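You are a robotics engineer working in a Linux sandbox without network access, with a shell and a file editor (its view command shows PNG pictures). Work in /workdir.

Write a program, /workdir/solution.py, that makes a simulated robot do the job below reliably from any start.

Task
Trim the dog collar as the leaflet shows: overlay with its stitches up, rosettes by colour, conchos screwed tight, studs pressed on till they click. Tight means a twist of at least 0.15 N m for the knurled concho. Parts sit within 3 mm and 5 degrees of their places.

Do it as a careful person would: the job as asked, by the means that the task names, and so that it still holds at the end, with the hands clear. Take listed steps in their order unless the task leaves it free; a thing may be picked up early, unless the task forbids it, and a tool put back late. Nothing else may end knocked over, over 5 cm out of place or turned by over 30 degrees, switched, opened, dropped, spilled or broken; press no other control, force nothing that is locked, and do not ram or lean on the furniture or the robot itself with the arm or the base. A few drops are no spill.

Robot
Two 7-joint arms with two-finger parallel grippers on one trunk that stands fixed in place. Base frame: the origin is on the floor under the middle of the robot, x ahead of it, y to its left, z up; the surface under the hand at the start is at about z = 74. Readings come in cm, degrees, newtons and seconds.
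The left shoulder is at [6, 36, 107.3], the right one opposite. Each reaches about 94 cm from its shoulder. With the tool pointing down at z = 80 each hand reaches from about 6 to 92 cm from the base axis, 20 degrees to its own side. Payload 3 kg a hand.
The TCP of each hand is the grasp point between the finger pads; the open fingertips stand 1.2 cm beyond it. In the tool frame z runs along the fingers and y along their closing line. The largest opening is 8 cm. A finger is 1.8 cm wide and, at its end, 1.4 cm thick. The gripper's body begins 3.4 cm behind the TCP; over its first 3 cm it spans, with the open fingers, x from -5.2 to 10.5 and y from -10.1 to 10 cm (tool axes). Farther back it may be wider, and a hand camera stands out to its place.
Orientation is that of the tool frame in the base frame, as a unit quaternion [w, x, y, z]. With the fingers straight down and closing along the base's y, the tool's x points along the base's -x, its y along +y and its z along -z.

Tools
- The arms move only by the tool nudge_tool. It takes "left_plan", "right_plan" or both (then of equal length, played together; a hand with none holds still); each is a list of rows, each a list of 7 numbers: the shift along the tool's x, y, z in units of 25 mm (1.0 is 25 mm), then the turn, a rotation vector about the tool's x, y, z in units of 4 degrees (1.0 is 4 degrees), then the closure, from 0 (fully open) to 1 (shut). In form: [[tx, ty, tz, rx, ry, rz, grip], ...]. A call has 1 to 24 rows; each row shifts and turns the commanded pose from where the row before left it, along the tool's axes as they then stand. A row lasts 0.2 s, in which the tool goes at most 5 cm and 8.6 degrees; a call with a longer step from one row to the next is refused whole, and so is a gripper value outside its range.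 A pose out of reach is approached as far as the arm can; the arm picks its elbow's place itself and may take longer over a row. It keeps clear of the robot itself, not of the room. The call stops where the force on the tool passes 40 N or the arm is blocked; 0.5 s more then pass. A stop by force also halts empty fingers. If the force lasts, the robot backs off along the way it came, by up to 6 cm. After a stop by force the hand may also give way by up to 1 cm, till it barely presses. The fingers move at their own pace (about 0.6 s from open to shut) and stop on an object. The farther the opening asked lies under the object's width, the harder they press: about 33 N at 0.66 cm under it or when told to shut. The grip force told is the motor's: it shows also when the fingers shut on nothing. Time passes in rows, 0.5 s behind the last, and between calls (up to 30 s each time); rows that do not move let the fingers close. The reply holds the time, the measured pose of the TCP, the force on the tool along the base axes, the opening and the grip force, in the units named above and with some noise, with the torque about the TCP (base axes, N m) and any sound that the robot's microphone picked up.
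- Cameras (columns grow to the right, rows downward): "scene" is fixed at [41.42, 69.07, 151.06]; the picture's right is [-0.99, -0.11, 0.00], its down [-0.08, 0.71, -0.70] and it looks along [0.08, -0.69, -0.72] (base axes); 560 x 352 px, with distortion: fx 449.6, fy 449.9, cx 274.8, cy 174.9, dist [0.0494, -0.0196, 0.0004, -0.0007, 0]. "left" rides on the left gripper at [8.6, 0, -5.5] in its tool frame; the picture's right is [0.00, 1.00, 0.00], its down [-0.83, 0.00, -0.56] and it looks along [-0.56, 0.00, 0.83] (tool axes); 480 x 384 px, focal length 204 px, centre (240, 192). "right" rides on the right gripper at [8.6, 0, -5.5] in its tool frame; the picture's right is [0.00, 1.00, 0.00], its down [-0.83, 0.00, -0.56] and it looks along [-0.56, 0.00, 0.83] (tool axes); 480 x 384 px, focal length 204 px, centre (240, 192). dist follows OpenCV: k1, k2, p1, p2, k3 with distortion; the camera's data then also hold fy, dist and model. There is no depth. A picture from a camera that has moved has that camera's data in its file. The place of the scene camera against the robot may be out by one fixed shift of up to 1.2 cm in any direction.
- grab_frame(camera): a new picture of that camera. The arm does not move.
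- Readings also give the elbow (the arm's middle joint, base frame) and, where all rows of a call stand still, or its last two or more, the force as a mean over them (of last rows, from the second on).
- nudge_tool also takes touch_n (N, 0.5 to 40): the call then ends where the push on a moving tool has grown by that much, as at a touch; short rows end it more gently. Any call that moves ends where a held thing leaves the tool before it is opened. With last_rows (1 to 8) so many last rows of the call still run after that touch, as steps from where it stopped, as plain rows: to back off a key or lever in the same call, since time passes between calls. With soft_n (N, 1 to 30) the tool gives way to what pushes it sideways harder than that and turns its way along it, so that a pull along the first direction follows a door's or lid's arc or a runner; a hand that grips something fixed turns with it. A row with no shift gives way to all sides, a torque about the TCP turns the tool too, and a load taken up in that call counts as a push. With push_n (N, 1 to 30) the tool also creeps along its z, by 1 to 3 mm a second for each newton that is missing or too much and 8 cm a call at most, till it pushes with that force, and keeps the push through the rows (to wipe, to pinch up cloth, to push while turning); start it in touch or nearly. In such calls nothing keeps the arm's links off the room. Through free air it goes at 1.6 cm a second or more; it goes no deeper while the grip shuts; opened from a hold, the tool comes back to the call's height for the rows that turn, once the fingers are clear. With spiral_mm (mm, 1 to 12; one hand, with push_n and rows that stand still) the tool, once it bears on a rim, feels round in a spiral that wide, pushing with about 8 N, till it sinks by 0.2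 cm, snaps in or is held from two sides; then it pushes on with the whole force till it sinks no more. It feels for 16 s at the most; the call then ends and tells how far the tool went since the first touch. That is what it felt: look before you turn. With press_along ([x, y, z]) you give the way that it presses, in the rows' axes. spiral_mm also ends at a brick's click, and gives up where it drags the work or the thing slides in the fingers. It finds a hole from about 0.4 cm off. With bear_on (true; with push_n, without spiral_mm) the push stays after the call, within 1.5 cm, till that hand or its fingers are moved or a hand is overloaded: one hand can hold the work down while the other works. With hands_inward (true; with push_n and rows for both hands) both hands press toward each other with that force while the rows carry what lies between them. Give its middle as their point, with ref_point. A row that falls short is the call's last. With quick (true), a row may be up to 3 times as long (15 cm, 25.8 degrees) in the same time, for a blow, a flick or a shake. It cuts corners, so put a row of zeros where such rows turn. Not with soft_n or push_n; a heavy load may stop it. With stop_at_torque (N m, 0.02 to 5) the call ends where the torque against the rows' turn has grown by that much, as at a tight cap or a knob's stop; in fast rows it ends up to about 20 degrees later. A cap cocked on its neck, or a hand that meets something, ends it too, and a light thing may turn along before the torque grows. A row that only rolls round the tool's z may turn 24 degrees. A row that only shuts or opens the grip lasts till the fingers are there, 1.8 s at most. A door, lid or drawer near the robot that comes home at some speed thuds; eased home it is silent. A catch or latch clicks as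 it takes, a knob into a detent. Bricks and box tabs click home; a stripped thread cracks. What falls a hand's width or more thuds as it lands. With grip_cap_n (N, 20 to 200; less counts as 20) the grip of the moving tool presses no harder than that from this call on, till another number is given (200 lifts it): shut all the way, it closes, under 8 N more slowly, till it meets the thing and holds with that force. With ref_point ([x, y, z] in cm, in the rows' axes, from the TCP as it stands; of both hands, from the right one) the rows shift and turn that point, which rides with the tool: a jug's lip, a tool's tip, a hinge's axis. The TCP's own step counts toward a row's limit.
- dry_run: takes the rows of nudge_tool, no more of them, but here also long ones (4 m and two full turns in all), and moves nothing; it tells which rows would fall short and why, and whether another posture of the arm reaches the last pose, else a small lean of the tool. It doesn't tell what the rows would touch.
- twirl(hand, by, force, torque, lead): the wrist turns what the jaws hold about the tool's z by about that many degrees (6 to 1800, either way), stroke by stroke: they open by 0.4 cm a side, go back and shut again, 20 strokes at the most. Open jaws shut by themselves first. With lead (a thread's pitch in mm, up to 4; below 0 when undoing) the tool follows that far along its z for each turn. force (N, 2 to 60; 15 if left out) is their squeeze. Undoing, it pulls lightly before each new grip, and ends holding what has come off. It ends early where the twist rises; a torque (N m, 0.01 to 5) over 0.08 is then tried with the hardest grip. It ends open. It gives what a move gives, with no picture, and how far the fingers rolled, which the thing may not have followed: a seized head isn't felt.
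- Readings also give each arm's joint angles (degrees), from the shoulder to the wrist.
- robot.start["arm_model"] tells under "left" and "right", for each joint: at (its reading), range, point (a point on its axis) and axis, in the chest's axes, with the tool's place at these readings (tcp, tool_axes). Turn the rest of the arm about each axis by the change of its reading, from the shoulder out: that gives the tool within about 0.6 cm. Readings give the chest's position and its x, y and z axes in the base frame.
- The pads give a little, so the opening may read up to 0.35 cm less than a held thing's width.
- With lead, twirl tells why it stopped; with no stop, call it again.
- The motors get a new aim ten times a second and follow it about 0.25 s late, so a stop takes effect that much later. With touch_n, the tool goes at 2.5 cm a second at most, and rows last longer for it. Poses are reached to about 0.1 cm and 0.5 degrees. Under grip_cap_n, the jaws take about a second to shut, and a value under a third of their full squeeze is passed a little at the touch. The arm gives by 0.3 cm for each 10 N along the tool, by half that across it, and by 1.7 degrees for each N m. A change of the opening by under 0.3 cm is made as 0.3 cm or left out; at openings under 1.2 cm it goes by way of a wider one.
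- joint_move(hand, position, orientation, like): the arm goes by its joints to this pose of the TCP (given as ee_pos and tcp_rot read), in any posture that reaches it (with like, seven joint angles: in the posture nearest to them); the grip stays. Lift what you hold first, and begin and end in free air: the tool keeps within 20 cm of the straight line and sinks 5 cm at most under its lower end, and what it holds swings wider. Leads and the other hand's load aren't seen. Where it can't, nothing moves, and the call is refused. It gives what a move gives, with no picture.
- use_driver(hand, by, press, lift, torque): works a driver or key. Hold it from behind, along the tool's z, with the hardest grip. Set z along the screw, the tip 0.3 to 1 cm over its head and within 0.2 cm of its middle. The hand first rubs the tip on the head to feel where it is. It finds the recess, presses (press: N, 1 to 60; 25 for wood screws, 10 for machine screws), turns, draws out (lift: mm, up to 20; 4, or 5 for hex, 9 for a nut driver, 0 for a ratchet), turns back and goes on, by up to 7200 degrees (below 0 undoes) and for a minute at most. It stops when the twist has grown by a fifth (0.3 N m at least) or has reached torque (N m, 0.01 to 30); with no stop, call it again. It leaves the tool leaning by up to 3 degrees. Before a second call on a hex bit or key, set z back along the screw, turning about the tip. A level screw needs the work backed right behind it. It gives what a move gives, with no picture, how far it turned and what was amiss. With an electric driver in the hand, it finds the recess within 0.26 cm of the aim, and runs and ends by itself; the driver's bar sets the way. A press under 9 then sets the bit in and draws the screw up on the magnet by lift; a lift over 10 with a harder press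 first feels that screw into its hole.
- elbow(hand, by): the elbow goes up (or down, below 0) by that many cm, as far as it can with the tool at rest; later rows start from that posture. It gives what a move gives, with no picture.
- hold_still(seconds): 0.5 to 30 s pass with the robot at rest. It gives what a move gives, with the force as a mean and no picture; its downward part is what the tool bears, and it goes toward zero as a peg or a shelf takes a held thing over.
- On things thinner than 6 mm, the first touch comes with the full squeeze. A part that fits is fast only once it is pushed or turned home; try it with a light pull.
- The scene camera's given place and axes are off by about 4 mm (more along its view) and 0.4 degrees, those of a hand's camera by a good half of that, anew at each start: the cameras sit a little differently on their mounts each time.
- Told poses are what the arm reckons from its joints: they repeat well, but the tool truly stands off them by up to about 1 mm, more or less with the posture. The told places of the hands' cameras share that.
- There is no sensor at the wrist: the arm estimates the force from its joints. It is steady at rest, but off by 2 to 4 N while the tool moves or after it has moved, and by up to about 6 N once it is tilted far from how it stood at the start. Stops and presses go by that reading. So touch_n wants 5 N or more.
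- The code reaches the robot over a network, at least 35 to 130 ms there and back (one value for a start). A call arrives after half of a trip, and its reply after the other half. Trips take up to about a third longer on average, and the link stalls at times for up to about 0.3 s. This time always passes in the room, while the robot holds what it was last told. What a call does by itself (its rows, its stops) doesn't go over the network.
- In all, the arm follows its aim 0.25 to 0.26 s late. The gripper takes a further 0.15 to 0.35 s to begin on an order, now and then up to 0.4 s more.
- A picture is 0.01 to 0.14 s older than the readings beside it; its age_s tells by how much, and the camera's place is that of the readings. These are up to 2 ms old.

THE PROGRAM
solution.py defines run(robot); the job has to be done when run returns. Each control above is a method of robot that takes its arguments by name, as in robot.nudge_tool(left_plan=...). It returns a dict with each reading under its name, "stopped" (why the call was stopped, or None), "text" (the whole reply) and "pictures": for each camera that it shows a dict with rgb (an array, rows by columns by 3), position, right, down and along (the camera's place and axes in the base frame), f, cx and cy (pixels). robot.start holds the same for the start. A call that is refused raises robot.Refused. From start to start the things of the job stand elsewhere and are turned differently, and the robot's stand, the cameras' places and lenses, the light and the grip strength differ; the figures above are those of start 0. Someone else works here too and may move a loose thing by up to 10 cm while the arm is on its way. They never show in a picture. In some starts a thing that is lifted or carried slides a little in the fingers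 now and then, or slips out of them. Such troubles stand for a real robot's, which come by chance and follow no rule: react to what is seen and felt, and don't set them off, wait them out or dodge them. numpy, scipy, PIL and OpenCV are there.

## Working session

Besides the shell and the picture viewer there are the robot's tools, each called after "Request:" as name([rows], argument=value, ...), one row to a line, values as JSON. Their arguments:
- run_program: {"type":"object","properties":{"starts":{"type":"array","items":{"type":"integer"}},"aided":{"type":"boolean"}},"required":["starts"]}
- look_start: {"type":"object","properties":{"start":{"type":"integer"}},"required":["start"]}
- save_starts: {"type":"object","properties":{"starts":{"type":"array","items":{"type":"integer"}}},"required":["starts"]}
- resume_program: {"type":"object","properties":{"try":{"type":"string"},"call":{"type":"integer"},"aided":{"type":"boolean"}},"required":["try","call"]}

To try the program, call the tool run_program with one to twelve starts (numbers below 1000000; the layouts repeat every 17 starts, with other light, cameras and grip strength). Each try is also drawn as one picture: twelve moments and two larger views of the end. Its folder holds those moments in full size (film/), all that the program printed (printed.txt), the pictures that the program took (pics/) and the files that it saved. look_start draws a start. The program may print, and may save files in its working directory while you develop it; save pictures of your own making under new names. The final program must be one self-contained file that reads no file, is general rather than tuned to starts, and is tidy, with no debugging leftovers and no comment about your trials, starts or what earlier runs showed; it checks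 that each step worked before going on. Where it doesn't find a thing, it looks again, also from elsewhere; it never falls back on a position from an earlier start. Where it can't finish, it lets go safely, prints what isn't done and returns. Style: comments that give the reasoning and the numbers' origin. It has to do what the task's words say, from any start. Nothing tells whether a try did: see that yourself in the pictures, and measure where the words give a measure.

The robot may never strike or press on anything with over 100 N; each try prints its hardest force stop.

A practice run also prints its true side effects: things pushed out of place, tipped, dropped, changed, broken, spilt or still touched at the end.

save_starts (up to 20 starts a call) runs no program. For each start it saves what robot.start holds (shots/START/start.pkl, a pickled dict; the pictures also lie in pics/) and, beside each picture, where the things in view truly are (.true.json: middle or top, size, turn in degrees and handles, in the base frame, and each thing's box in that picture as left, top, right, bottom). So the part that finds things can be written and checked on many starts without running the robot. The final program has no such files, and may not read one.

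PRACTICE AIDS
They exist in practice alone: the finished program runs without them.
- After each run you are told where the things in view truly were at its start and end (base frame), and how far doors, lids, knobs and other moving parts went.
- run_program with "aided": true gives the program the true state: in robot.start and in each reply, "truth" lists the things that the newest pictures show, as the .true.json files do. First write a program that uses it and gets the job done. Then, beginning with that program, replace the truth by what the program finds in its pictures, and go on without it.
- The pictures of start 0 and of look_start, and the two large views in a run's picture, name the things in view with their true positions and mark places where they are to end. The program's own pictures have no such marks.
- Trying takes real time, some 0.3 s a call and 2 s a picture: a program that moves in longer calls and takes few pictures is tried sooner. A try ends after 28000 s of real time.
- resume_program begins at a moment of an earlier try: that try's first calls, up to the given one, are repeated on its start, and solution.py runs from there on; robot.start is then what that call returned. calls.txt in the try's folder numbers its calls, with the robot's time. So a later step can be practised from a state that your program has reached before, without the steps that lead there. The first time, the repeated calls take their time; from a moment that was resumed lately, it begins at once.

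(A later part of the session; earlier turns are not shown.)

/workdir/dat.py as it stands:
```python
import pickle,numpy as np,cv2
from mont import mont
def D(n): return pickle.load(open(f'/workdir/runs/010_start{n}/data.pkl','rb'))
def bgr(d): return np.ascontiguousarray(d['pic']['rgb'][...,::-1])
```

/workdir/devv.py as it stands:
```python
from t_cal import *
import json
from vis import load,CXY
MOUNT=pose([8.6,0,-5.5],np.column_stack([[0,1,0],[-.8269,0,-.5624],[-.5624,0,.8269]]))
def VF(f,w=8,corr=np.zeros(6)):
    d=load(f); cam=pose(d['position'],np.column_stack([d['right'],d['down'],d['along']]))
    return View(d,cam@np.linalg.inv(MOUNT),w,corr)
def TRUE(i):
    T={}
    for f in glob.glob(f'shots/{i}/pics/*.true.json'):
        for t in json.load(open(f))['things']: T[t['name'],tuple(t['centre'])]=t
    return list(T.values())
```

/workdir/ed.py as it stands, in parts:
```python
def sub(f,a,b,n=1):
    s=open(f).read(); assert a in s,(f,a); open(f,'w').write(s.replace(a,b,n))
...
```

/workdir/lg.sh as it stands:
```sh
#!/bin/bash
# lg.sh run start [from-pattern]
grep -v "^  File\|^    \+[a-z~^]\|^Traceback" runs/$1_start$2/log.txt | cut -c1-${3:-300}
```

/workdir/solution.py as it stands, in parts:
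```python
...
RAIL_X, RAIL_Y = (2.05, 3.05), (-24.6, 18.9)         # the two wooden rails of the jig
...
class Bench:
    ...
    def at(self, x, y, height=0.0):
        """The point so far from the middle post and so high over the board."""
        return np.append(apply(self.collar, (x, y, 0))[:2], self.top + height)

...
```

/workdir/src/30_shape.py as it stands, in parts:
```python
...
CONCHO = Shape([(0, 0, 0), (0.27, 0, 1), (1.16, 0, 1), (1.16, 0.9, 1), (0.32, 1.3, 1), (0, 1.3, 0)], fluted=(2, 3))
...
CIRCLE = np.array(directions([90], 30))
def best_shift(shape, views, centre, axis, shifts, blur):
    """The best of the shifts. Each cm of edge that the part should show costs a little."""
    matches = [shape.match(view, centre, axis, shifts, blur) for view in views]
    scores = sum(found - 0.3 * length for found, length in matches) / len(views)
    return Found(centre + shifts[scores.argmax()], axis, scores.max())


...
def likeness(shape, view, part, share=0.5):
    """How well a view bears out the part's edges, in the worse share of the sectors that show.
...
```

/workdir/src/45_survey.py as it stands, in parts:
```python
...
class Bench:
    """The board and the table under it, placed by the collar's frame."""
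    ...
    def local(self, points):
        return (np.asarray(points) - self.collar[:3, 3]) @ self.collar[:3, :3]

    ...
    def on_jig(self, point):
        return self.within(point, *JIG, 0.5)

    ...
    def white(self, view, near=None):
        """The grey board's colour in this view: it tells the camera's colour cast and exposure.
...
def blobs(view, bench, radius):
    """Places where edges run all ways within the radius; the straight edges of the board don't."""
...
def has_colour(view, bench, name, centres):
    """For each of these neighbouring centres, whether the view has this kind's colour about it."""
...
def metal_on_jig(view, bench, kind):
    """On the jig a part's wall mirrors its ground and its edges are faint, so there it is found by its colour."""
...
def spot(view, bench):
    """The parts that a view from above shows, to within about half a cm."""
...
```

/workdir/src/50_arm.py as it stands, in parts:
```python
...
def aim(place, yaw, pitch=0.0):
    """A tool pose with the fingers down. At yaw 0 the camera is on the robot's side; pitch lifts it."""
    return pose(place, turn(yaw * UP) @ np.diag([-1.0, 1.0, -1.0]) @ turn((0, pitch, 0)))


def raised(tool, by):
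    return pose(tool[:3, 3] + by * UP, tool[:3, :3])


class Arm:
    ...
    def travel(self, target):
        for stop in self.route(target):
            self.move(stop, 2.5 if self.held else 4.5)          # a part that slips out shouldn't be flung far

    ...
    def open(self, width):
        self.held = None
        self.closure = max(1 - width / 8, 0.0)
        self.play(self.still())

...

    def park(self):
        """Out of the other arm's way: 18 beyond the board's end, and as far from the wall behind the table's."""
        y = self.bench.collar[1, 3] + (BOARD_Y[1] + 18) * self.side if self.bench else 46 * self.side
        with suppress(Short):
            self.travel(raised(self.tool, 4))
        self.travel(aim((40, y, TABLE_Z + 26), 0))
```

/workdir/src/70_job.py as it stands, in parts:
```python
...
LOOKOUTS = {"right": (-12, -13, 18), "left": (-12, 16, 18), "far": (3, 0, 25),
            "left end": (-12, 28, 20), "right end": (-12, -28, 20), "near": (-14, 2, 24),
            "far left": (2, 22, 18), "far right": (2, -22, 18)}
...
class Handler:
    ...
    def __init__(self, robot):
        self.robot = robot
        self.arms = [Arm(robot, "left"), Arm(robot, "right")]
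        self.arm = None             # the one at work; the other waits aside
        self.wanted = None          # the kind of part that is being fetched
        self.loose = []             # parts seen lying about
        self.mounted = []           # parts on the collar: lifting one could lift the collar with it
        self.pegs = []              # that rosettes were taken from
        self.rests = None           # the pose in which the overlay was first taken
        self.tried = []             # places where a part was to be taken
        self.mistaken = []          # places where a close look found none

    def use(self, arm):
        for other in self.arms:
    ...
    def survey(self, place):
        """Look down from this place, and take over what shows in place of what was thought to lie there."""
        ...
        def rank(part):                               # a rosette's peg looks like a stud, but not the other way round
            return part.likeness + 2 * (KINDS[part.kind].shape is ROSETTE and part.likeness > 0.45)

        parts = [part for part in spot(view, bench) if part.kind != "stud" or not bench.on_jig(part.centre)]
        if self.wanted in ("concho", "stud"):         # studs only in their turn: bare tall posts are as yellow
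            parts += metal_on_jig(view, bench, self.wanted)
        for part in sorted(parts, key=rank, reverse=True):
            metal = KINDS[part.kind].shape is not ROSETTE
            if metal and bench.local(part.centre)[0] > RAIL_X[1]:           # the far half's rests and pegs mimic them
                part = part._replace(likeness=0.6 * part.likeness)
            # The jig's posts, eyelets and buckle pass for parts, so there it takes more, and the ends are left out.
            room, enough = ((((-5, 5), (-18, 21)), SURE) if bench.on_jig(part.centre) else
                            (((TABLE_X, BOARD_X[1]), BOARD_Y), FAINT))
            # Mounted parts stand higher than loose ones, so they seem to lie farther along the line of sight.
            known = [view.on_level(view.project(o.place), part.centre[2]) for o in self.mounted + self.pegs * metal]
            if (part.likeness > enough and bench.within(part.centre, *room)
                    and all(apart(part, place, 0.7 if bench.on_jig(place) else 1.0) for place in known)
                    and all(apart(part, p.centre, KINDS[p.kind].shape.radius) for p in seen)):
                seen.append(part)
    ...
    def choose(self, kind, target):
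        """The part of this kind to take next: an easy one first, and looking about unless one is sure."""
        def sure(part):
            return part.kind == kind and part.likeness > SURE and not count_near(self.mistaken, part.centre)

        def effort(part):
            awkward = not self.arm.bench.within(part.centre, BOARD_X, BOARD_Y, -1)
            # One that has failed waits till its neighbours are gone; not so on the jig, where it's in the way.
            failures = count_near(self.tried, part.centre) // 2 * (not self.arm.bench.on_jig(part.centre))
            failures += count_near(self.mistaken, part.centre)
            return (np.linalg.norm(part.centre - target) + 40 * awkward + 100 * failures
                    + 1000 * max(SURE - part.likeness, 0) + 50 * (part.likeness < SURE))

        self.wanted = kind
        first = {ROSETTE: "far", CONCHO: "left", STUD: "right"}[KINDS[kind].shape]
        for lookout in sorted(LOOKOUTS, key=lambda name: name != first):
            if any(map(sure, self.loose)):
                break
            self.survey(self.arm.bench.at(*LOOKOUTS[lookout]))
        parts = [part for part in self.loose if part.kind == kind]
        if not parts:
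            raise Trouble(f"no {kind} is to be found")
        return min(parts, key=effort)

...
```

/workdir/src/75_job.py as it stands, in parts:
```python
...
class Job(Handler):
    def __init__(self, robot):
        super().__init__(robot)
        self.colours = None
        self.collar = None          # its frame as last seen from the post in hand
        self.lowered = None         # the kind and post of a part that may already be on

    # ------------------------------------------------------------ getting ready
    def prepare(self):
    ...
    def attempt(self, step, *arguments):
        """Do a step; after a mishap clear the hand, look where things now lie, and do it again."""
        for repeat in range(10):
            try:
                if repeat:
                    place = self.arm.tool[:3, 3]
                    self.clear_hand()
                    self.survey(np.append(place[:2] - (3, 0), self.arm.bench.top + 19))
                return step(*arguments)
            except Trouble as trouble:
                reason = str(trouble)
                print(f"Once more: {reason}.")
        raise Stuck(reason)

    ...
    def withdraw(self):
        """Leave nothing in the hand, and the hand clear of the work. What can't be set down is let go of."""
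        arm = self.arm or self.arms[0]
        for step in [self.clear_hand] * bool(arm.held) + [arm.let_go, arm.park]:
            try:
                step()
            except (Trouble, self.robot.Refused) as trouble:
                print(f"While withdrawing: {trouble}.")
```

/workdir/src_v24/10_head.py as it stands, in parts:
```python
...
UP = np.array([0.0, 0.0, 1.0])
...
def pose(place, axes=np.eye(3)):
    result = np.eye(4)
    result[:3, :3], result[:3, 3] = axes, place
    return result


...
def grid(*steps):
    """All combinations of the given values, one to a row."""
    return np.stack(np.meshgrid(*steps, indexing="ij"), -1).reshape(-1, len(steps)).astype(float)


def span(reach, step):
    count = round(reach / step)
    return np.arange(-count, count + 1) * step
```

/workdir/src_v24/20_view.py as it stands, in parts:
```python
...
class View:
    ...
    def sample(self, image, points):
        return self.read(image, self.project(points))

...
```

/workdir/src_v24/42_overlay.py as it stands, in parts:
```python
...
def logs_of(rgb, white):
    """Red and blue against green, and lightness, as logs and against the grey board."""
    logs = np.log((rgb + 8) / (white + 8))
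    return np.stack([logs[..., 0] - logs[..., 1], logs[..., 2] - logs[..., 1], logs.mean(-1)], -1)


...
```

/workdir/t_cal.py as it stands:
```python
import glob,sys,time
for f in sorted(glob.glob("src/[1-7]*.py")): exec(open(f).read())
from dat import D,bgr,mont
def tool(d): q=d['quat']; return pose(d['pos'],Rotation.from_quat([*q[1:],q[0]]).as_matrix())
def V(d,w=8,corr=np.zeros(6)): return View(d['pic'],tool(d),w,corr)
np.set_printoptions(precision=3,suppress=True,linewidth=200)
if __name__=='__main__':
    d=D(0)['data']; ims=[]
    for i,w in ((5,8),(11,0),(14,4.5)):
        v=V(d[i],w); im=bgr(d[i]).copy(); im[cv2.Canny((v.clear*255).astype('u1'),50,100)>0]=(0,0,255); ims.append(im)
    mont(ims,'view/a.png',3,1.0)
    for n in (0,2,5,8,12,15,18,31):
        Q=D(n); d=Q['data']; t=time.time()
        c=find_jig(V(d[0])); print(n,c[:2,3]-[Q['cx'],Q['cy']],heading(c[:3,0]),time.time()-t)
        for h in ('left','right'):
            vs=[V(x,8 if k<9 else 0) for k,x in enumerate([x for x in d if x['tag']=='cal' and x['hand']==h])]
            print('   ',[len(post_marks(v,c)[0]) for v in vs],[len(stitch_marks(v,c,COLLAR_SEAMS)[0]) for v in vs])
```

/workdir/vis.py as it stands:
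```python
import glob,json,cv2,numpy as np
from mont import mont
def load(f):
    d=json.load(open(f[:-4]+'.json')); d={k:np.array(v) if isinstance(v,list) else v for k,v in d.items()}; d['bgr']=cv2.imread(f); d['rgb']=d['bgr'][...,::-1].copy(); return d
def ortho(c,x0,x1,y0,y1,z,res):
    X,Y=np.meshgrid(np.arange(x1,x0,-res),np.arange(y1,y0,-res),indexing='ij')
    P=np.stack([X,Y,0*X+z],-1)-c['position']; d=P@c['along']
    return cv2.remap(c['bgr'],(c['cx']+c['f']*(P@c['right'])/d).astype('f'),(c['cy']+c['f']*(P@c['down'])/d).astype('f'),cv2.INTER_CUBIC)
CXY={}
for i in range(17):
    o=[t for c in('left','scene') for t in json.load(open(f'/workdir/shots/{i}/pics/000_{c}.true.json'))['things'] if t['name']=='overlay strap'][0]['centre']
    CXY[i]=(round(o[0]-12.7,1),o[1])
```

```bash
cd /workdir && ls runs | sed 's/_start.*//' | uniq -c | tr '\n' ' '; echo; ls runs/025_start205/pics | wc -l; ls runs/025_start205/pics | head -8; cat rd.py | head -40; cat ev.sh
```

```text
      1 002       1 003       9 004       8 005       1 006       1 007       1 008       1 009       8 010       1 011       4 012       4 013       4 014       1 015       4 016       4 017       4 018       4 019       4 020       4 021       4 022       8 023       8 024       4 025 
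306
000_left.json
000_left.png
000_right.json
000_right.png
000_scene.json
000_scene.png
006_left.json
006_left.png
from devv import *
import re
def nums(s): return np.array([float(x) for x in re.findall(r'-?\d+\.?\d*(?:e-?\d+)?',s)])
class Run:
    def __init__(s,r):
        s.r=r; calls=[l.split() for l in open(f'runs/{r}/calls.txt')]
        g=[int(c[0]) for c in calls if 'grab_frame' in c]
        p=sorted([f for f in glob.glob(f'runs/{r}/pics/*.png') if '/000' not in f], key=lambda f:int(re.findall(r'(\d+)_\w+\.png',f)[0]))
        s.pic=dict(zip(g[-len(p):],p)); s.log=open(f'runs/{r}/log.txt').read().split('\n'); s.cal={}
        for l in s.log:
            m=re.search(r' ([lr]) cal \[(.*?)\] mid (\S+) \[(.*?)\] yaw (\S+)',l)
            if m: s.cal[m[1]]=(nums(m[2]),float(m[3]),Bench(pose(nums(m[4]),turn(float(m[5])*UP))))
    def view(s,n,w=8):
        f=s.pic[n]; a='l' if 'left' in f else 'r'; v=VF(f,w,s.cal[a][0]); v.bench=s.cal[a][2]; return v
    def before(s,n,k): return [c for c in s.pic if c<=n][-k:]
    def after(s,n): return [c for c in s.pic if c>n][0]
    def inspects(s):
        for l in s.log:
            m=re.match(r'#(\d+) .* inspect (.*?) \[(.*?)\] tilt (\S+) hd (\S+) .* d=\[(.*?)\] tilt (\S+) yaw (\S+)',l)
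            if m: yield dict(n=int(m[1]),kind=m[2],found=nums(m[3]),tilt=float(m[4]),hd=float(m[5]),true=nums(m[3])+nums(m[6]),ttilt=float(m[7]),tyaw=float(m[8]))
def crop(view,c,rad=2.2,size=240):
    p=view.project(c); r=204/view.depth(c)*rad; k=size/(2*r)
    M=np.array([[k,0,size/2-k*p[0]],[0,k,size/2-k*p[1]]]); return cv2.warpAffine(view.rgb[...,::-1].astype('u1'),M,(size,size),flags=cv2.INTER_CUBIC)
#!/bin/bash
# ev.sh run start from to [width]: the lines between two calls, without surveys
./lg.sh $1 $2 300 | sed 's/ [0-9][0-9]:[0-9][0-9] / /; s/j56.*//; s/Once more://; s/TRUE [a-z]* [a-z]*//; s/  */ /g' | awk -v a=$3 -v b=$4 '{ if (match($0,/^ ?#[0-9]+/)) { n=substr($0,RSTART,RLENGTH); gsub(/[ #]/,"",n); n+=0 } if (n>=a && n<=b) print }' | grep -v " cal \|heard" | grep -v "${6:- loose [a-z][a-z][a-z](\| loose $}" | cut -c1-${5:-140}
```

```bash
cd /workdir && python3 - <<'EOF'
import glob,json,re,numpy as np
for r in ('025_start205','025_start206'):
    fs=sorted(glob.glob(f'runs/{r}/pics/*.json'),key=lambda f:int(re.findall(r'(\d+)_\w+\.json',f)[0]))
    out=[]
    for f in fs[3:]:
        j=json.load(open(f)); p=j.get('position') or j
        out.append('%s(%.0f,%.0f,%.0f)'%(re.findall(r'(\d+_\w)\w+\.json',f)[0],*p))
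    print(r,' '.join(out[50:125])); print()
EOF
```

```text
025_start205 299_l(64,26,86) 302_l(59,30,86) 306_l(67,30,86) 312_l(64,32,86) 323_l(57,-3,86) 334_l(57,-2,86) 339_l(49,9,86) 342_l(45,13,86) 345_l(53,14,86) 351_l(49,16,86) 362_l(57,-3,86) 372_l(57,-2,87) 409_l(57,-2,87) 412_l(49,17,87) 415_l(45,22,86) 418_l(53,22,86) 424_l(49,25,86) 435_l(57,4,86) 445_l(57,4,87) 480_l(57,4,87) 484_l(58,22,86) 487_l(54,27,87) 490_l(62,27,86) 493_l(67,21,86) 497_l(50,21,86) 500_l(54,13,86) 505_l(47,20,100) 508_l(46,24,86) 511_l(42,29,86) 514_l(50,29,86) 521_l(46,31,86) 531_l(57,10,86) 541_l(57,10,87) 576_l(57,10,87) 581_r(40,17,87) 584_r(36,13,86) 587_r(44,13,86) 593_r(40,11,86) 603_r(57,-1,86) 613_r(57,-1,87) 648_r(57,-1,87) 653_l(34,-24,86) 656_l(30,-20,86) 659_l(38,-20,86) 662_l(43,-26,86) 666_l(25,-26,86) 669_l(30,-34,86) 674_l(22,-27,100) 677_l(36,18,99) 680_l(38,16,86) 683_l(34,20,86) 686_l(42,20,86) 690_l(46,14,86) 694_l(29,14,86) 697_l(33,6,86) 703_l(29,14,84) 721_l(44,16,86) 724_l(40,20,86) 727_l(48,20,86) 733_l(44,22,86) 744_l(57,23,86) 754_l(57,23,87) 788_l(57,23,87) 791_l(51,-1,86) 794_l(47,3,86) 797_l(55,3,86) 803_l(60,-1,86) 813_l(57,26,86) 824_l(57,26,86) 837_l(41,-2,86) 840_l(37,3,86) 843_l(45,3,86) 849_l(41,4,86) 860_l(57,20,85) 870_l(57,20,86)

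025_start206 300_l(68,15,86) 303_l(65,20,86) 306_l(73,20,86) 313_l(69,22,86) 323_l(62,-13,86) 335_l(62,-13,86) 342_r(55,-5,87) 345_r(51,-9,86) 348_r(59,-9,86) 354_r(55,-11,86) 365_r(62,-30,86) 375_r(62,-29,87) 412_r(62,-30,87) 415_r(49,-6,86) 418_r(45,-11,86) 421_r(53,-11,86) 427_r(49,-12,86) 438_r(62,-23,86) 448_r(62,-23,87) 483_r(62,-23,87) 486_r(55,9,86) 490_r(51,4,86) 493_r(59,4,86) 499_r(55,3,86) 509_r(62,-17,86) 519_r(62,-17,87) 554_r(62,-17,87) 557_r(53,15,87) 560_r(50,10,86) 563_r(57,10,86) 569_r(54,9,86) 580_r(62,-10,86) 590_r(62,-10,87) 624_r(62,-10,87) 627_r(41,8,99) 630_r(42,-21,99) 633_r(56,-8,106) 636_r(60,2,86) 639_r(55,-3,86) 642_r(63,-3,86) 646_r(68,3,87) 650_r(51,3,86) 653_r(55,11,86) 658_r(48,3,100) 661_r(41,8,99) 664_r(41,-21,99) 667_r(56,-8,106) 670_r(59,8,87) 673_r(56,3,86) 676_r(63,3,87) 679_r(68,9,86) 683_r(51,9,87) 686_r(55,17,86) 692_r(48,10,100) 695_r(41,8,99) 698_r(41,-21,99) 701_r(56,-8,106) 704_r(59,4,86) 707_r(55,-0,86) 710_r(63,-0,87) 713_r(68,6,86) 717_r(51,5,86) 720_r(55,14,86) 725_r(48,6,100) 728_r(41,8,99) 731_r(41,-21,99) 734_r(56,-8,106) 737_r(42,20,101) 741_r(44,9,87) 744_r(40,4,86) 747_r(48,4,86) 753_r(44,3,86) 763_r(62,-4,86) 773_r(62,-4,87) 807_r(62,-4,87)
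```

```bash
cd /workdir && cat devv.py | head -40; python3 - <<'EOF'
import cv2
a=[cv2.imread(f'/workdir/runs/025_start206/pics/{n}_right.png') for n in (627,737,633)]
import numpy as np
cv2.imwrite('/workdir/view/a.png',np.hstack(a))
EOF
```

```text
from t_cal import *
import json
from vis import load,CXY
MOUNT=pose([8.6,0,-5.5],np.column_stack([[0,1,0],[-.8269,0,-.5624],[-.5624,0,.8269]]))
def VF(f,w=8,corr=np.zeros(6)):
    d=load(f); cam=pose(d['position'],np.column_stack([d['right'],d['down'],d['along']]))
    return View(d,cam@np.linalg.inv(MOUNT),w,corr)
def TRUE(i):
    T={}
    for f in glob.glob(f'shots/{i}/pics/*.true.json'):
        for t in json.load(open(f))['things']: T[t['name'],tuple(t['centre'])]=t
    return list(T.values())
```

View /workdir/view/a.png

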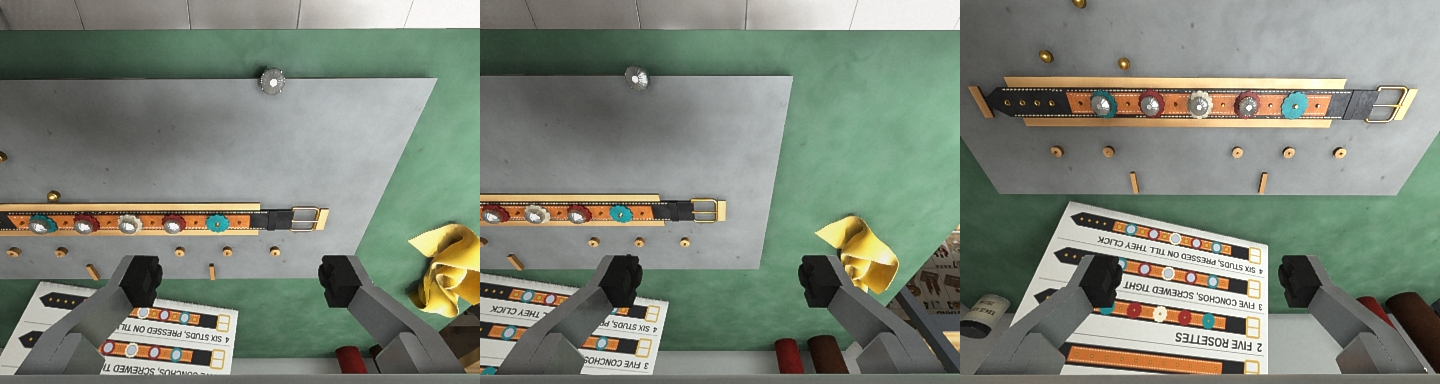

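```bash
cd /workdir && cat > t_q.py <<'EOF'
from devv import *
np.set_printoptions(precision=2,suppress=True)
b=Bench(pose((62.05,-8.45,75.85)))
for n in (627,661,695,728,737):
    v=VF(f'runs/025_start206/pics/{n}_right.png')
    print(n,[(p.kind,b.local(p.centre)[:2].round(1),round(p.likeness,2)) for p in spot(v,b) if not b.on_jig(p.centre) and p.kind=='concho'])
    bl=[x for x in blobs(v,b,CONCHO.radius) if np.linalg.norm(x[:2]-(43.7,10.9))<3]; print('  blobs',bl)
    c=np.array([43.7,10.9,76.05]); f=best_shift(CONCHO,[v],c,UP,grid(span(.8,.04),span(.8,.04),[0]),.7)
    print('  best',f.centre,round(likeness(CONCHO,v,f),2),round(likeness(CONCHO,v,f,1),2),has_colour(v,b,'concho',f.centre[None]), np.median(logs_of(v.sample(v.rgb,f.centre+.7*CIRCLE),b.white(v,f.centre)),0))
v=VF(f'runs/025_start206/pics/633_right.png')
print([(p.kind,b.local(p.centre)[:2].round(1),round(p.likeness,2)) for p in spot(v,b)+metal_on_jig(v,b,'concho') if p.kind=='concho'])
EOF
python3 t_q.py; head -20 t_cal.py
```

```text
627 [('concho', array([-18.1,  19.6]), np.float64(0.31)), ('concho', array([-17.3,  35.3]), np.float64(0.26)), ('concho', array([ -4.1, -10.1]), np.float64(0.1)), ('concho', array([6.1, 6.3]), np.float64(0.1)), ('concho', array([ 6.1, 14.4]), np.float64(0.14)), ('concho', array([ 6.1, 22. ]), np.float64(0.13)), ('concho', array([11.6, 11. ]), np.float64(0.19))]
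  blobs [array([43.65, 10.05, 76.15])]
  best [43.86 11.1  76.05] 0.23 0.51 [ True] [ 0.02 -0.04 -0.22]
661 [('concho', array([-18.1,  19.7]), np.float64(0.21)), ('concho', array([-17.3,  35.3]), np.float64(0.26)), ('concho', array([-4.6, -9.8]), np.float64(0.09)), ('concho', array([ 6.1, 14.3]), np.float64(0.13)), ('concho', array([6.2, 6.5]), np.float64(0.08)), ('concho', array([ 6.1, 22. ]), np.float64(0.14)), ('concho', array([11.6, 11. ]), np.float64(0.19))]
  blobs [array([43.55, 10.15, 76.15])]
  best [43.86 11.14 76.05] 0.14 0.41 [ True] [ 0.02 -0.04 -0.2 ]
695 [('concho', array([-23.1,  22.8]), np.float64(0.16)), ('concho', array([-18. ,  19.6]), np.float64(0.32)), ('concho', array([-17.3,  35.3]), np.float64(0.24)), ('concho', array([-4.1, -8.6]), np.float64(0.09)), ('concho', array([ 6.1, 14. ]), np.float64(0.2)), ('concho', array([ 6.1, 22. ]), np.float64(0.15)), ('concho', array([7.7, 5.7]), np.float64(0.06)), ('concho', array([11.6, 11. ]), np.float64(0.21))]
  blobs [array([43.55, 10.25, 76.15])]
  best [43.86 11.1  76.05] 0.12 0.42 [ True] [ 0.03 -0.04 -0.18]
728 [('concho', array([-23.1,  22.8]), np.float64(0.16)), ('concho', array([-18.1,  19.6]), np.float64(0.11)), ('concho', array([-17.3,  35.3]), np.float64(0.23)), ('concho', array([-4.5, -9.8]), np.float64(0.11)), ('concho', array([ 6.1, 14.2]), np.float64(0.18)), ('concho', array([6.2, 6.5]), np.float64(0.08)), ('concho', array([ 6.1, 22.1]), np.float64(0.14)), ('concho', array([11.7, 11. ]), np.float64(0.19))]
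  blobs [array([43.55, 10.35, 76.15])]
  best [43.82 11.14 76.05] 0.04 0.34 [ True] [ 0.03 -0.04 -0.22]
737 [('concho', array([-18.2,  19.5]), np.float64(0.55)), ('concho', array([-17.2,  35.8]), np.float64(0.16)), ('concho', array([ 7.6, 13.6]), np.float64(0.11)), ('concho', array([6.1, 6.6]), np.float64(0.1)), ('concho', array([ 6.2, 22.3]), np.float64(0.15))]
  blobs [array([43.85, 11.75, 76.15])]
  best [43.82 10.9  76.05] 0.43 0.58 [ True] [ 0.02 -0.04 -0.05]
[('concho', array([ -4.3, -18.5]), np.float64(0.04)), ('concho', array([-4.2, -8.6]), np.float64(0.15)), ('concho', array([ -2.4, -24.1]), np.float64(0.32)), ('concho', array([-1.1, 25.3]), np.float64(0.32)), ('concho', array([ -1.7, -29.2]), np.float64(0.13)), ('concho', array([-1.2, 25.2]), np.float64(0.29)), ('concho', array([-2.4, 18.3]), np.float64(0.37)), ('concho', array([ -1.5, -18.4]), np.float64(0.09)), ('concho', array([0.2, 6.7]), np.float64(0.71)), ('concho', array([-2.4, 12.2]), np.float64(0.53)), ('concho', array([  0.1, -12.8]), np.float64(0.75)), ('concho', array([ -1.4, -21.9]), np.float64(0.01)), ('concho', array([ -1.4, -22.9]), np.float64(0.03)), ('concho', array([ 0.2, -6.3]), np.float64(1.01)), ('concho', array([-0.1, 14.6]), np.float64(0.08)), ('concho', array([  1.4, -26. ]), np.float64(0.04)), ('concho', array([ -1.5, -18.7]), np.float64(0.06)), ('concho', array([0.1, 0.2]), np.float64(0.66)), ('concho', array([ 0.2, 18.2]), np.float64(0.23)), ('concho', array([ 1.1, 25.1]), np.float64(0.31)), ('concho', array([-1.3, 15.2]), np.float64(-0.02)), ('concho', array([  0.1, -12.8]), np.float64(0.75)), ('concho', array([ 0.2, -6.4]), np.float64(0.99)), ('concho', array([  1.4, -18.7]), np.float64(0.02)), ('concho', array([0.2, 6.7]), np.float64(0.71)), ('concho', array([-0.8, 10.9]), np.float64(-0.03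)), ('concho', array([ 1.1, 25.1]), np.float64(0.3)), ('concho', array([  0.6, -27.9]), np.float64(0.12)), ('concho', array([ 0.3, 19. ]), np.float64(0.19)), ('concho', array([  6.9, -21.2]), np.float64(0.19)), ('concho', array([  6.9, -13.3]), np.float64(0.21)), ('concho', array([7. , 5.7]), np.float64(0.27)), ('concho', array([ 7. , 13.6]), np.float64(0.19)), ('concho', array([ 6.9, 21.5]), np.float64(0.12)), ('concho', array([12.3, 11.8]), np.float64(0.0)), ('concho', array([ 12.4, -11.6]), np.float64(0.03)), ('concho', array([ 14. , -34.5]), np.float64(0.08)), ('concho', array([13.7, -9.9]), np.float64(0.09)), ('concho', array([14.5,  9.3]), np.float64(0.06)), ('concho', array([ 19.6, -24.4]), np.float64(0.13)), ('concho', array([0. , 0.3]), np.float32(0.97)), ('concho', array([  0.2, -13. ]), np.float32(0.86)), ('concho', array([ 0.2, -6.5]), np.float32(0.81)), ('concho', array([0.3, 6.8]), np.float32(0.81))]
import glob,sys,time
for f in sorted(glob.glob("src/[1-7]*.py")): exec(open(f).read())
from dat import D,bgr,mont
def tool(d): q=d['quat']; return pose(d['pos'],Rotation.from_quat([*q[1:],q[0]]).as_matrix())
def V(d,w=8,corr=np.zeros(6)): return View(d['pic'],tool(d),w,corr)
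np.set_printoptions(precision=3,suppress=True,linewidth=200)
if __name__=='__main__':
    d=D(0)['data']; ims=[]
    for i,w in ((5,8),(11,0),(14,4.5)):
        v=V(d[i],w); im=bgr(d[i]).copy(); im[cv2.Canny((v.clear*255).astype('u1'),50,100)>0]=(0,0,255); ims.append(im)
    mont(ims,'view/a.png',3,1.0)
    for n in (0,2,5,8,12,15,18,31):
        Q=D(n); d=Q['data']; t=time.time()
        c=find_jig(V(d[0])); print(n,c[:2,3]-[Q['cx'],Q['cy']],heading(c[:3,0]),time.time()-t)
        for h in ('left','right'):
            vs=[V(x,8 if k<9 else 0) for k,x in enumerate([x for x in d if x['tag']=='cal' and x['hand']==h])]
            print('   ',[len(post_marks(v,c)[0]) for v in vs],[len(stitch_marks(v,c,COLLAR_SEAMS)[0]) for v in vs])
```

```bash
cd /workdir && for r in 014_start104 016_start104 013_start0; do echo == $r; grep -a -B3 -A4 "gone from its place" runs/$r/log.txt | cut -c1-170; done; echo; grep -a -B2 "lies where one was seen" runs/0{17,18,19,21,22}*/log.txt | grep -a -v "Once more\|^--" | grep -a -v " loose " | cut -c1-150 | head -20
```

```text
== 014_start104
#370 t500 53:28 r sat 0 [-0.03  0.    0.32] 0.28 collar [-0.04 -0.    0.03] TRUE knurled  d=[ 0.1  -0.16  0.33] tilt 0 yaw -110.0
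#375 t506 53:35 r loose stu(-11,-12)0.8 con(-13,-1)0.6 con(-7,6)0.6 stu(-4,-10)0.3 stu(11,11)0.3 con(-17,35)0.2 stu(-16,-18)0.8 stu(-18,-11)0.8 stu(-22,-16)0.5 stu(-6,-18
#381 t512 53:42 r inspect concho [55.05 -2.4  76.09] tilt 0 hd 0 [1.15 0.65] TRUE knurled  d=[ 0.05 -0.1   0.01] tilt 0 yaw -40.0
Once more: the concho is gone from its place.
#394 t526 53:56 r loose stu(-21,-16)0.8 stu(-18,-11)0.8 con(-13,-1)0.7 stu(-16,-18)0.7 stu(-10,-13)0.6 con(-7,6)0.5 stu(-5,-9)0.5 stu(-6,-18)0.5 stu(12,11)0.2 con(-17,35)
#400 t533 54:03 r inspect concho [55.04 -2.38 76.09] tilt 0 hd 0 [1.21 0.65] TRUE knurled  d=[ 0.06 -0.12  0.01] tilt 0 yaw -40.0
#411 t543 54:16 r pick [-0.08 -0.    0.69] [-0.  0. -1.] yaw 90 w 2.32 29.6
#416 t547 54:22 r held [0.04 0.02 0.  ] 0.34 tilt 5 w 2.32 TRUE knurled  d=[-0.   -0.14 -0.01] tilt 1 yaw -40.0
== 016_start104
#339 t388 55:51 r sat 1 0.14 TRUE brass st d=[ 0.06 -0.07  0.09] tilt 0 yaw -84.0
   #348 nudge_tool t397 [62.06, -5.06, 78.62] F [-7.9, -3.2, 19.8] w 0.0 ['heard: snap']
#359 t405 56:28 r inspect stud [ 46.16 -26.56  76.06] tilt 0 hd 0 [ 1.39  0.85 -0.18] TRUE brass st d=[-5.46  1.96 -1.46] tilt 90 yaw -65.0
Once more: the stud is gone from its place.
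#370 t416 56:41 r loose cre(8,-22)1.5 red(7,-14)1.1 stu(-12,-21)0.5 stu(-21,-16)0.4 stu(-18,-11)0.3 con(-7,6)0.3 con(-13,4)0.3 con(10,-14)0.2 red(7,14)1.1 tea(7,6)1.0 tea
#379 t424 56:51 r inspect stud [ 50.79 -29.39  76.06] tilt 0 hd 0 [1.44 0.99 0.92] TRUE brass st d=[ 0.01 -0.11 -0.06] tilt 0 yaw -75.0
#390 t435 57:05 r pick [-0.05 -0.    0.73] [-0.  0. -1.] yaw 90 pitch -0 w 1.12 29.6 j56 [-25.3, 16.8]
#399 t445 57:29 r thread True sunk 0.39 of 0.40 col [0.06 0.06 0.04] TRUE brass st d=[ 0.09 -0.11 -0.06] tilt 0 yaw -72.0
== 013_start0
#181 t213 11:49 l thread True sunk 1.10 of 0.95 res [-0.01 -0.04  0.09] [-0.41 -0.08 -0.24] F [-1.5, 0.2, -1.4]
#185 t216 11:54 l sat 2 [-0.06  0.    0.  ] 0.37 collar [-0.03 -0.04  0.02] TRUE red leat d=[-0.06 -0.13  0.02] tilt 0 yaw -33.0
#192 t222 12:01 l inspect cream rosette [59.58  3.45 77.3 ] tilt 60 hd 0 [0.37 0.44] TRUE overlay  d=[-2.58 -1.95 -1.3 ] tilt 0 yaw -90.0
Once more: the cream rosette is gone from its place.
#207 t242 12:20 l loose cre(7,-22)1.2 red(7,-14)1.1 tea(7,22)0.8 stu(-10,-5)1.3 stu(-7,-18)0.9 stu(-7,-13)0.9 con(-9,11)0.5 con(-8,20)0.4 stu(-18,-7)0.9 stu(-14,-14)0.8 s
#215 t254 12:30 r inspect cream rosette [ 63.9  -20.57  76.47] tilt 0 hd 0 [0.69 0.87] TRUE cream le d=[ 0.1   0.07 -0.07] tilt 0 yaw -90.0
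#226 t266 12:41 r pick [0.01 0.   0.81] [-0.  0. -1.] yaw 90 w 3.49 32.7
#231 t270 12:46 r held [ 0.02  0.04 -0.  ] 0.27 tilt 0 w 3.49 TRUE cream le d=[ 0.11  0.09 -0.08] tilt 1 yaw -90.0

runs/017_start35/log.txt-   #673 twirl t1278 [56.95, 14.3, 77.92] F [0.0, -1.0, 0.4] w 3.7 ['fingers rolled: 383.0', 'strokes: 5', 'stopped: the twist
runs/017_start35/log.txt-#679 t1283 19:20 r sat 4 0.06 [0.65] TRUE knurled  d=[ 0.09 -0.15  0.06] tilt 0 yaw 32.0
runs/017_start38/log.txt-   #496 twirl t816 [67.05, -3.55, 78.18] F [1.7, -1.0, -1.2] w 3.67 ['fingers rolled: 383.0', 'strokes: 5', 'stopped: the twi
runs/017_start38/log.txt-#502 t821 03:54 r sat 0 0.00 [0.6] TRUE knurled  d=[-0.09 -0.06  0.11] tilt 0 yaw 79.0
runs/017_start41/log.txt-BARE concho
runs/017_start41/log.txt-#399 t520 52:08 l sat -2 None [0.14, 0.18, 0.18] TRUE red leat d=[-0.11  0.1  -0.86] tilt 0 yaw -90.0
runs/019_start24/log.txt-#1716 t2022 33:51 l sat -3 None [0.36, 0.29, 0.29] TRUE brass st d=[ 0.1  -0.9   0.04] tilt 90 yaw -106.0
runs/019_start24/log.txt-  File "solution.py", line 1482, in attempt
runs/019_start24/log.txt-    raise Stuck(reason)
runs/022_start28/log.txt-   #622 twirl t997 [62.05, 6.6, 78.21] F [1.5, 0.0, 0.6] w 3.37 ['fingers rolled: 102.0', 'strokes: 3', 'stopped: the twist a
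runs/022_start28/log.txt-#628 t1002 17:24 l sat 0 0.0 [0.72] TRUE knurled  d=[-0.03  0.03  0.06] tilt 0 yaw 103.0
runs/022_start34/log.txt-#1184 t1725 39:38 r sat 2 None [0.17, 0.19, 0.14] TRUE red leat d=[ 0.02 -0.11 -0.83] tilt 0 yaw -90.0
runs/022_start34/log.txt-   #1371 twirl t2047 [56.95, 7.85, 78.2] F [0.2, 0.4, 0.4] w 3.38 ['fingers rolled: 121.0', 'strokes: 3', 'stopped: the twist
runs/022_start34/log.txt-#1377 t2053 50:39 l sat 2 -0.06 [0.77] TRUE knurled  d=[-0.02  0.14  0.09] tilt 0 yaw 43.0
```

```bash
cd /workdir && cat > /tmp/fix.py <<'EOF'
from ed import sub
sub('src/70_job.py', '''        self.mistaken = []          # places where a close look found none
''', '''        self.mistaken = []          # places where a close look found none
        self.astray = False         # whether a part may have got onto the jig
''')
sub('src/70_job.py', '''            if metal and bench.local(part.centre)[0] > RAIL_X[1]:           # the far half's rests and pegs mimic them
                part = part._replace(likeness=0.6 * part.likeness)
''', '''            # The far half's rests and pegs mimic metal parts, and so do the rails between the rosettes.
            if metal and bench.local(part.centre)[0] > (RAIL_X[1] if self.astray else -RAIL_X[1]):
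                part = part._replace(likeness=0.6 * part.likeness)
''')
sub('src/70_job.py', '''            self.survey(self.arm.bench.at(*LOOKOUTS[lookout]))
        parts = [part for part in self.loose if part.kind == kind]
''', '''            self.survey(self.arm.bench.at(*LOOKOUTS[lookout]))
        self.astray |= not any(map(sure, self.loose))
        parts = [part for part in self.loose if part.kind == kind]
''')
sub('src/75_job.py', '''        self.lowered = None
        self.mounted.pop()
''', '''        self.lowered, self.astray = None, True
        self.mounted.pop()
''')
sub('src/75_job.py', '''        for repeat in range(10):
''', '''        for repeat in range(14):
''')
sub('src/75_job.py', '''                reason = str(trouble)
''', '''                reason = str(trouble)
                self.astray |= self.lowered == arguments                  # it happened on the way to the post
''')
sub('src/75_job.py', '''[arm.let_go, arm.park]:''', '''[arm.let_go, arm.rise]:''')
sub('src/50_arm.py', '''    def park(self):
''', '''    def rise(self):
        """To where the hands wait for work: some 25 over the board."""
        self.travel(aim(self.bench.at(-4, 0, 25), 0) if self.bench else raised(self.tool, 4))

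    def park(self):
''')
EOF
PYTHONPATH=. python3 /tmp/fix.py && cat src/*.py > solution.py && python3 -c "import solution" && awk '{ if (length($0) > 120) print FNR": "$0 }' solution.py; sed -n '/def survey/,/def obstacles/p' solution.py
```

```text
    def survey(self, place):
        """Look down from this place, and take over what shows in place of what was thought to lie there."""
        arm = self.arm if self.arm.stretch(place) < REACH + 4 else self.use_for(place)
        view, bench, seen = arm.look_from(place, 0), arm.bench, []

        def apart(part, place, radius):
            return np.linalg.norm((part.centre - place)[:2]) > max(KINDS[part.kind].shape.radius, radius) + 0.4

        def rank(part):                               # a rosette's peg looks like a stud, but not the other way round
            return part.likeness + 2 * (KINDS[part.kind].shape is ROSETTE and part.likeness > 0.45)

        parts = [part for part in spot(view, bench) if part.kind != "stud" or not bench.on_jig(part.centre)]
        if self.wanted in ("concho", "stud"):         # studs only in their turn: bare tall posts are as yellow
            parts += metal_on_jig(view, bench, self.wanted)
        for part in sorted(parts, key=rank, reverse=True):
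            metal = KINDS[part.kind].shape is not ROSETTE
            # The far half's rests and pegs mimic metal parts, and so do the rails between the rosettes.
            if metal and bench.local(part.centre)[0] > (RAIL_X[1] if self.astray else -RAIL_X[1]):
                part = part._replace(likeness=0.6 * part.likeness)
            # The jig's posts, eyelets and buckle pass for parts, so there it takes more, and the ends are left out.
            room, enough = ((((-5, 5), (-18, 21)), SURE) if bench.on_jig(part.centre) else
                            (((TABLE_X, BOARD_X[1]), BOARD_Y), FAINT))
            # Mounted parts stand higher than loose ones, so they seem to lie farther along the line of sight.
            known = [view.on_level(view.project(o.place), part.centre[2]) for o in self.mounted + self.pegs * metal]
            if (part.likeness > enough and bench.within(part.centre, *room)
                    and all(apart(part, place, 0.7 if bench.on_jig(place) else 1.0) for place in known)
                    and all(apart(part, p.centre, KINDS[p.kind].shape.radius) for p in seen)):
                seen.append(part)
        around = grid((-2, 2), (-2, 2), [0])
        self.loose = seen + [old for old in self.loose if all(apart(old, new.centre, 1.1) for new in seen) and not
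                             (view.shows(old.centre + around).all() and unit(old.centre - view.eye)[2] < -0.7)]

    def obstacles(self):
```

Request:
run_program(starts=[208,209,211,216])

```text
start 208: the program ran to its end; ended at 1536 s after 918 calls; force stops 0; side effects: none; picture: runs/026_start208/film.png
truly, at the start (base frame, cm): overlay strap middle [79.7, -3.5, 76.3], turned -90.0 degrees; teal leather rosette middle [74.0, 18.5, 76.4], turned -90.0 degrees; red leather rosette middle [74.0, -17.5, 76.4], turned -90.0 degrees; cream leather rosette middle [74.0, -25.5, 76.4], turned -90.0 degrees; red leather rosette middle [74.0, 10.5, 76.4], turned -90.0 degrees; teal leather rosette middle [74.0, 2.5, 76.4], turned -90.0 degrees; knurled concho middle [60.0, 18.5, 76.1], turned 90.0 degrees; knurled concho middle [60.0, 12.5, 76.1], turned 90.0 degrees; knurled concho middle [60.3, -1.7, 76.1], turned 6.0 degrees; knurled concho middle [53.4, 9.5, 76.1], turned -151.0 degrees; knurled concho middle [57.8, 5.3, 76.1], turned -29.0 degrees; brass stud middle [61.4, -13.0, 76.0], turned -103.0 degrees; brass stud middle [60.0, -16.5, 76.0], turned 90.0 degrees; brass stud middle [60.3, -20.2, 76.0], turned -169.0 degrees; brass stud middle [56.5, -13.9, 76.0], turned -92.0 degrees; brass stud middle [55.7, -18.2, 76.0], turned -2.0 degrees
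truly, at the end (base frame, cm): overlay strap middle [67.0, -3.4, 76.0], turned -90.0 degrees; teal leather rosette middle [67.0, -16.2, 76.4], turned -90.0 degrees; red leather rosette middle [67.0, -9.9, 76.4], turned -90.0 degrees; cream leather rosette middle [67.0, -3.5, 76.4], turned -90.0 degrees; red leather rosette middle [67.0, 2.9, 76.4], turned -88.0 degrees; teal leather rosette middle [67.0, 9.3, 76.4], turned -91.0 degrees; knurled concho middle [67.0, 3.0, 77.3], turned 81.0 degrees; knurled concho middle [67.0, -9.8, 77.3], turned 82.0 degrees; knurled concho middle [67.0, 9.4, 77.3], turned 39.0 degrees; knurled concho middle [67.0, -3.4, 77.3], turned -164.0 degrees; knurled concho middle [67.0, -16.2, 77.3], turned -34.0 degrees; brass stud middle [67.0, 12.6, 76.8], turned -21.0 degrees; brass stud middle [67.0, -0.2, 76.8], turned 91.0 degrees; brass stud middle [67.0, -6.6, 76.8], turned -167.0 degrees; brass stud middle [67.0, 6.2, 76.8], turned -92.0 degrees; brass stud middle [67.0, -13.0, 76.8], turned -3.0 degrees
The collar is trimmed.

start 209: the program ran to its end; ended at 1577 s after 950 calls; force stops 0; side effects: none; picture: runs/026_start209/film.png
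truly, at the start (base frame, cm): overlay strap middle [64.7, 1.5, 76.3], turned -90.0 degrees; teal leather rosette middle [59.0, 23.5, 76.4], turned -90.0 degrees; red leather rosette middle [59.0, -12.5, 76.4], turned -90.0 degrees; cream leather rosette middle [59.0, -20.5, 76.4], turned -90.0 degrees; red leather rosette middle [59.0, 15.5, 76.4], turned -90.0 degrees; teal leather rosette middle [59.0, 7.5, 76.4], turned -90.0 degrees; knurled concho middle [45.7, 31.0, 76.1], turned -113.0 degrees; knurled concho middle [41.5, 16.6, 76.1], turned 86.0 degrees; knurled concho middle [46.3, 11.5, 76.1], turned 54.0 degrees; knurled concho middle [32.5, 17.9, 75.2], turned 81.0 degrees; knurled concho middle [34.9, 12.1, 76.1], turned 78.0 degrees; brass stud middle [45.0, -6.5, 76.0], turned 90.0 degrees; brass stud middle [43.4, -11.3, 76.0], turned 9.0 degrees; brass stud middle [45.0, -16.5, 76.0], turned 90.0 degrees; brass stud middle [32.8, -4.6, 74.6], turned -70.0 degrees; brass stud middle [32.8, -14.6, 74.6], turned -30.0 degrees
truly, at the end (base frame, cm): overlay strap middle [52.0, 1.5, 76.0], turned -90.0 degrees; teal leather rosette middle [52.0, -11.3, 76.4], turned -91.0 degrees; red leather rosette middle [52.0, -5.0, 76.4], turned -91.0 degrees; cream leather rosette middle [52.0, 1.4, 76.4], turned -90.0 degrees; knurled concho middle [52.0, 1.5, 77.3], turned 75.0 degrees; knurled concho middle [52.0, -11.3, 77.3], turned 118.0 degrees; knurled concho middle [52.0, -4.9, 77.3], turned 67.0 degrees; brass stud middle [52.0, -8.1, 76.8], turned 22.0 degrees; brass stud middle [52.0, -14.5, 76.8], turned 64.0 degrees; brass stud middle [52.0, -1.7, 76.8], turned 90.0 degrees; dog collar middle [52.0, 0.8, 76.3], turned -90.0 degrees; collar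 board middle [50.5, 1.5, 75.3], turned -90.0 degrees; collar leaflet middle [81.6, -1.3, 87.3], turned -90.0 degrees
The collar is trimmed.

start 211: the program ran to its end; ended at 1509 s after 937 calls; force stops 0; side effects: none; picture: runs/026_start211/film.png
truly, at the start (base frame, cm): overlay strap middle [69.7, 6.5, 76.3], turned -90.0 degrees; teal leather rosette middle [64.0, 28.5, 76.4], turned -90.0 degrees; red leather rosette middle [64.0, -7.5, 76.4], turned -90.0 degrees; cream leather rosette middle [64.0, -15.5, 76.4], turned -90.0 degrees; red leather rosette middle [64.0, 20.5, 76.4], turned -90.0 degrees; teal leather rosette middle [64.0, 12.5, 76.4], turned -90.0 degrees; knurled concho middle [46.8, 28.7, 76.1], turned 11.0 degrees; knurled concho middle [48.8, 20.9, 76.1], turned 17.0 degrees; knurled concho middle [50.9, 14.9, 76.1], turned 104.0 degrees; knurled concho middle [39.1, 21.2, 76.1], turned -57.0 degrees; knurled concho middle [43.4, 13.3, 76.1], turned -51.0 degrees; brass stud middle [50.6, 2.3, 76.0], turned -97.0 degrees; brass stud middle [50.0, -6.5, 76.0], turned 90.0 degrees; brass stud middle [51.5, -12.2, 76.0], turned 23.0 degrees; brass stud middle [37.8, 0.9, 74.6], turned -134.0 degrees; brass stud middle [44.5, -6.5, 76.0], turned 90.0 degrees
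truly, at the end (base frame, cm): overlay strap middle [57.0, 6.5, 76.0], turned -90.0 degrees; teal leather rosette middle [57.1, -6.3, 76.4], turned -90.0 degrees; red leather rosette middle [57.0, 0.1, 76.4], turned -91.0 degrees; cream leather rosette middle [57.0, 6.5, 76.4], turned -90.0 degrees; red leather rosette middle [57.1, 12.9, 76.4], turned -91.0 degrees; teal leather rosette middle [57.1, 19.3, 76.4], turned -90.0 degrees; knurled concho middle [57.0, 19.3, 77.3], turned -4.0 degrees; knurled concho middle [57.0, 6.5, 77.3], turned 8.0 degrees; knurled concho middle [57.0, -6.3, 77.3], turned 149.0 degrees; knurled concho middle [57.0, 12.9, 77.3], turned -66.0 degrees; knurled concho middle [57.0, 0.1, 77.3], turned -65.0 degrees; brass stud middle [57.0, 22.5, 76.8], turned -99.0 degrees; brass stud middle [57.0, 16.1, 76.8], turned 89.0 degrees; brass stud middle [57.0, 3.3, 76.8], turned 102.0 degrees; brass stud middle [57.0, -3.1, 76.8], turned -43.0 degrees; brass stud middle [57.0, 9.7, 76.8], turned 89.0 degrees
Once more: no loose concho lies where one was seen.
The collar is trimmed.

start 216: the program ran to its end; ended at 1655 s after 1055 calls; force stops 0; side effects: none; picture: runs/026_start216/film.png
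truly, at the start (base frame, cm): overlay strap middle [64.7, 6.5, 76.3], turned -90.0 degrees; teal leather rosette middle [59.0, 28.5, 76.4], turned -90.0 degrees; red leather rosette middle [59.0, -7.5, 76.4], turned -90.0 degrees; cream leather rosette middle [59.0, -15.5, 76.4], turned -90.0 degrees; red leather rosette middle [59.0, 20.5, 76.4], turned -90.0 degrees; teal leather rosette middle [59.0, 12.5, 76.4], turned -90.0 degrees; knurled concho middle [45.0, 28.5, 76.1], turned 90.0 degrees; knurled concho middle [46.0, 19.1, 76.1], turned -156.0 degrees; knurled concho middle [44.9, 13.8, 76.1], turned 128.0 degrees; knurled concho middle [37.0, 21.0, 76.1], turned 18.0 degrees; knurled concho middle [30.1, 13.9, 74.7], turned 157.0 degrees; brass stud middle [45.0, -1.5, 76.0], turned 90.0 degrees; brass stud middle [46.4, -8.1, 76.0], turned 62.0 degrees; brass stud middle [45.0, -11.5, 76.0], turned 90.0 degrees; brass stud middle [35.2, -4.8, 76.0], turned -62.0 degrees; brass stud middle [39.4, -10.0, 76.0], turned 1.0 degrees
truly, at the end (base frame, cm): overlay strap middle [52.0, 6.6, 76.0], turned -90.0 degrees; teal leather rosette middle [52.0, -6.3, 76.4], turned -91.0 degrees; red leather rosette middle [52.0, 0.2, 76.4], turned -90.0 degrees; cream leather rosette middle [52.0, 6.5, 76.4], turned -91.0 degrees; red leather rosette middle [52.0, 13.0, 76.4], turned -91.0 degrees; teal leather rosette middle [52.0, 19.3, 76.4], turned -90.0 degrees; knurled concho middle [52.0, 13.0, 77.3], turned 64.0 degrees; knurled concho middle [52.0, 0.2, 77.3], turned -112.0 degrees; knurled concho middle [52.0, -6.2, 77.3], turned 114.0 degrees; knurled concho middle [52.0, 6.6, 77.3], turned 10.0 degrees; knurled concho middle [52.0, 19.4, 77.3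], turned 9.0 degrees; brass stud middle [52.0, 22.6, 76.8], turned 69.0 degrees; brass stud middle [52.0, 16.2, 76.8], turned 116.0 degrees; brass stud middle [52.0, 3.4, 76.8], turned 154.0 degrees; brass stud middle [52.0, 9.8, 76.8], turned -67.0 degrees; brass stud middle [52.0, -9.4, 76.8], turned 1.0 degrees
Once more: the concho slipped out of the fingers.
Once more: the concho slipped out of the fingers.
The collar is trimmed.
```

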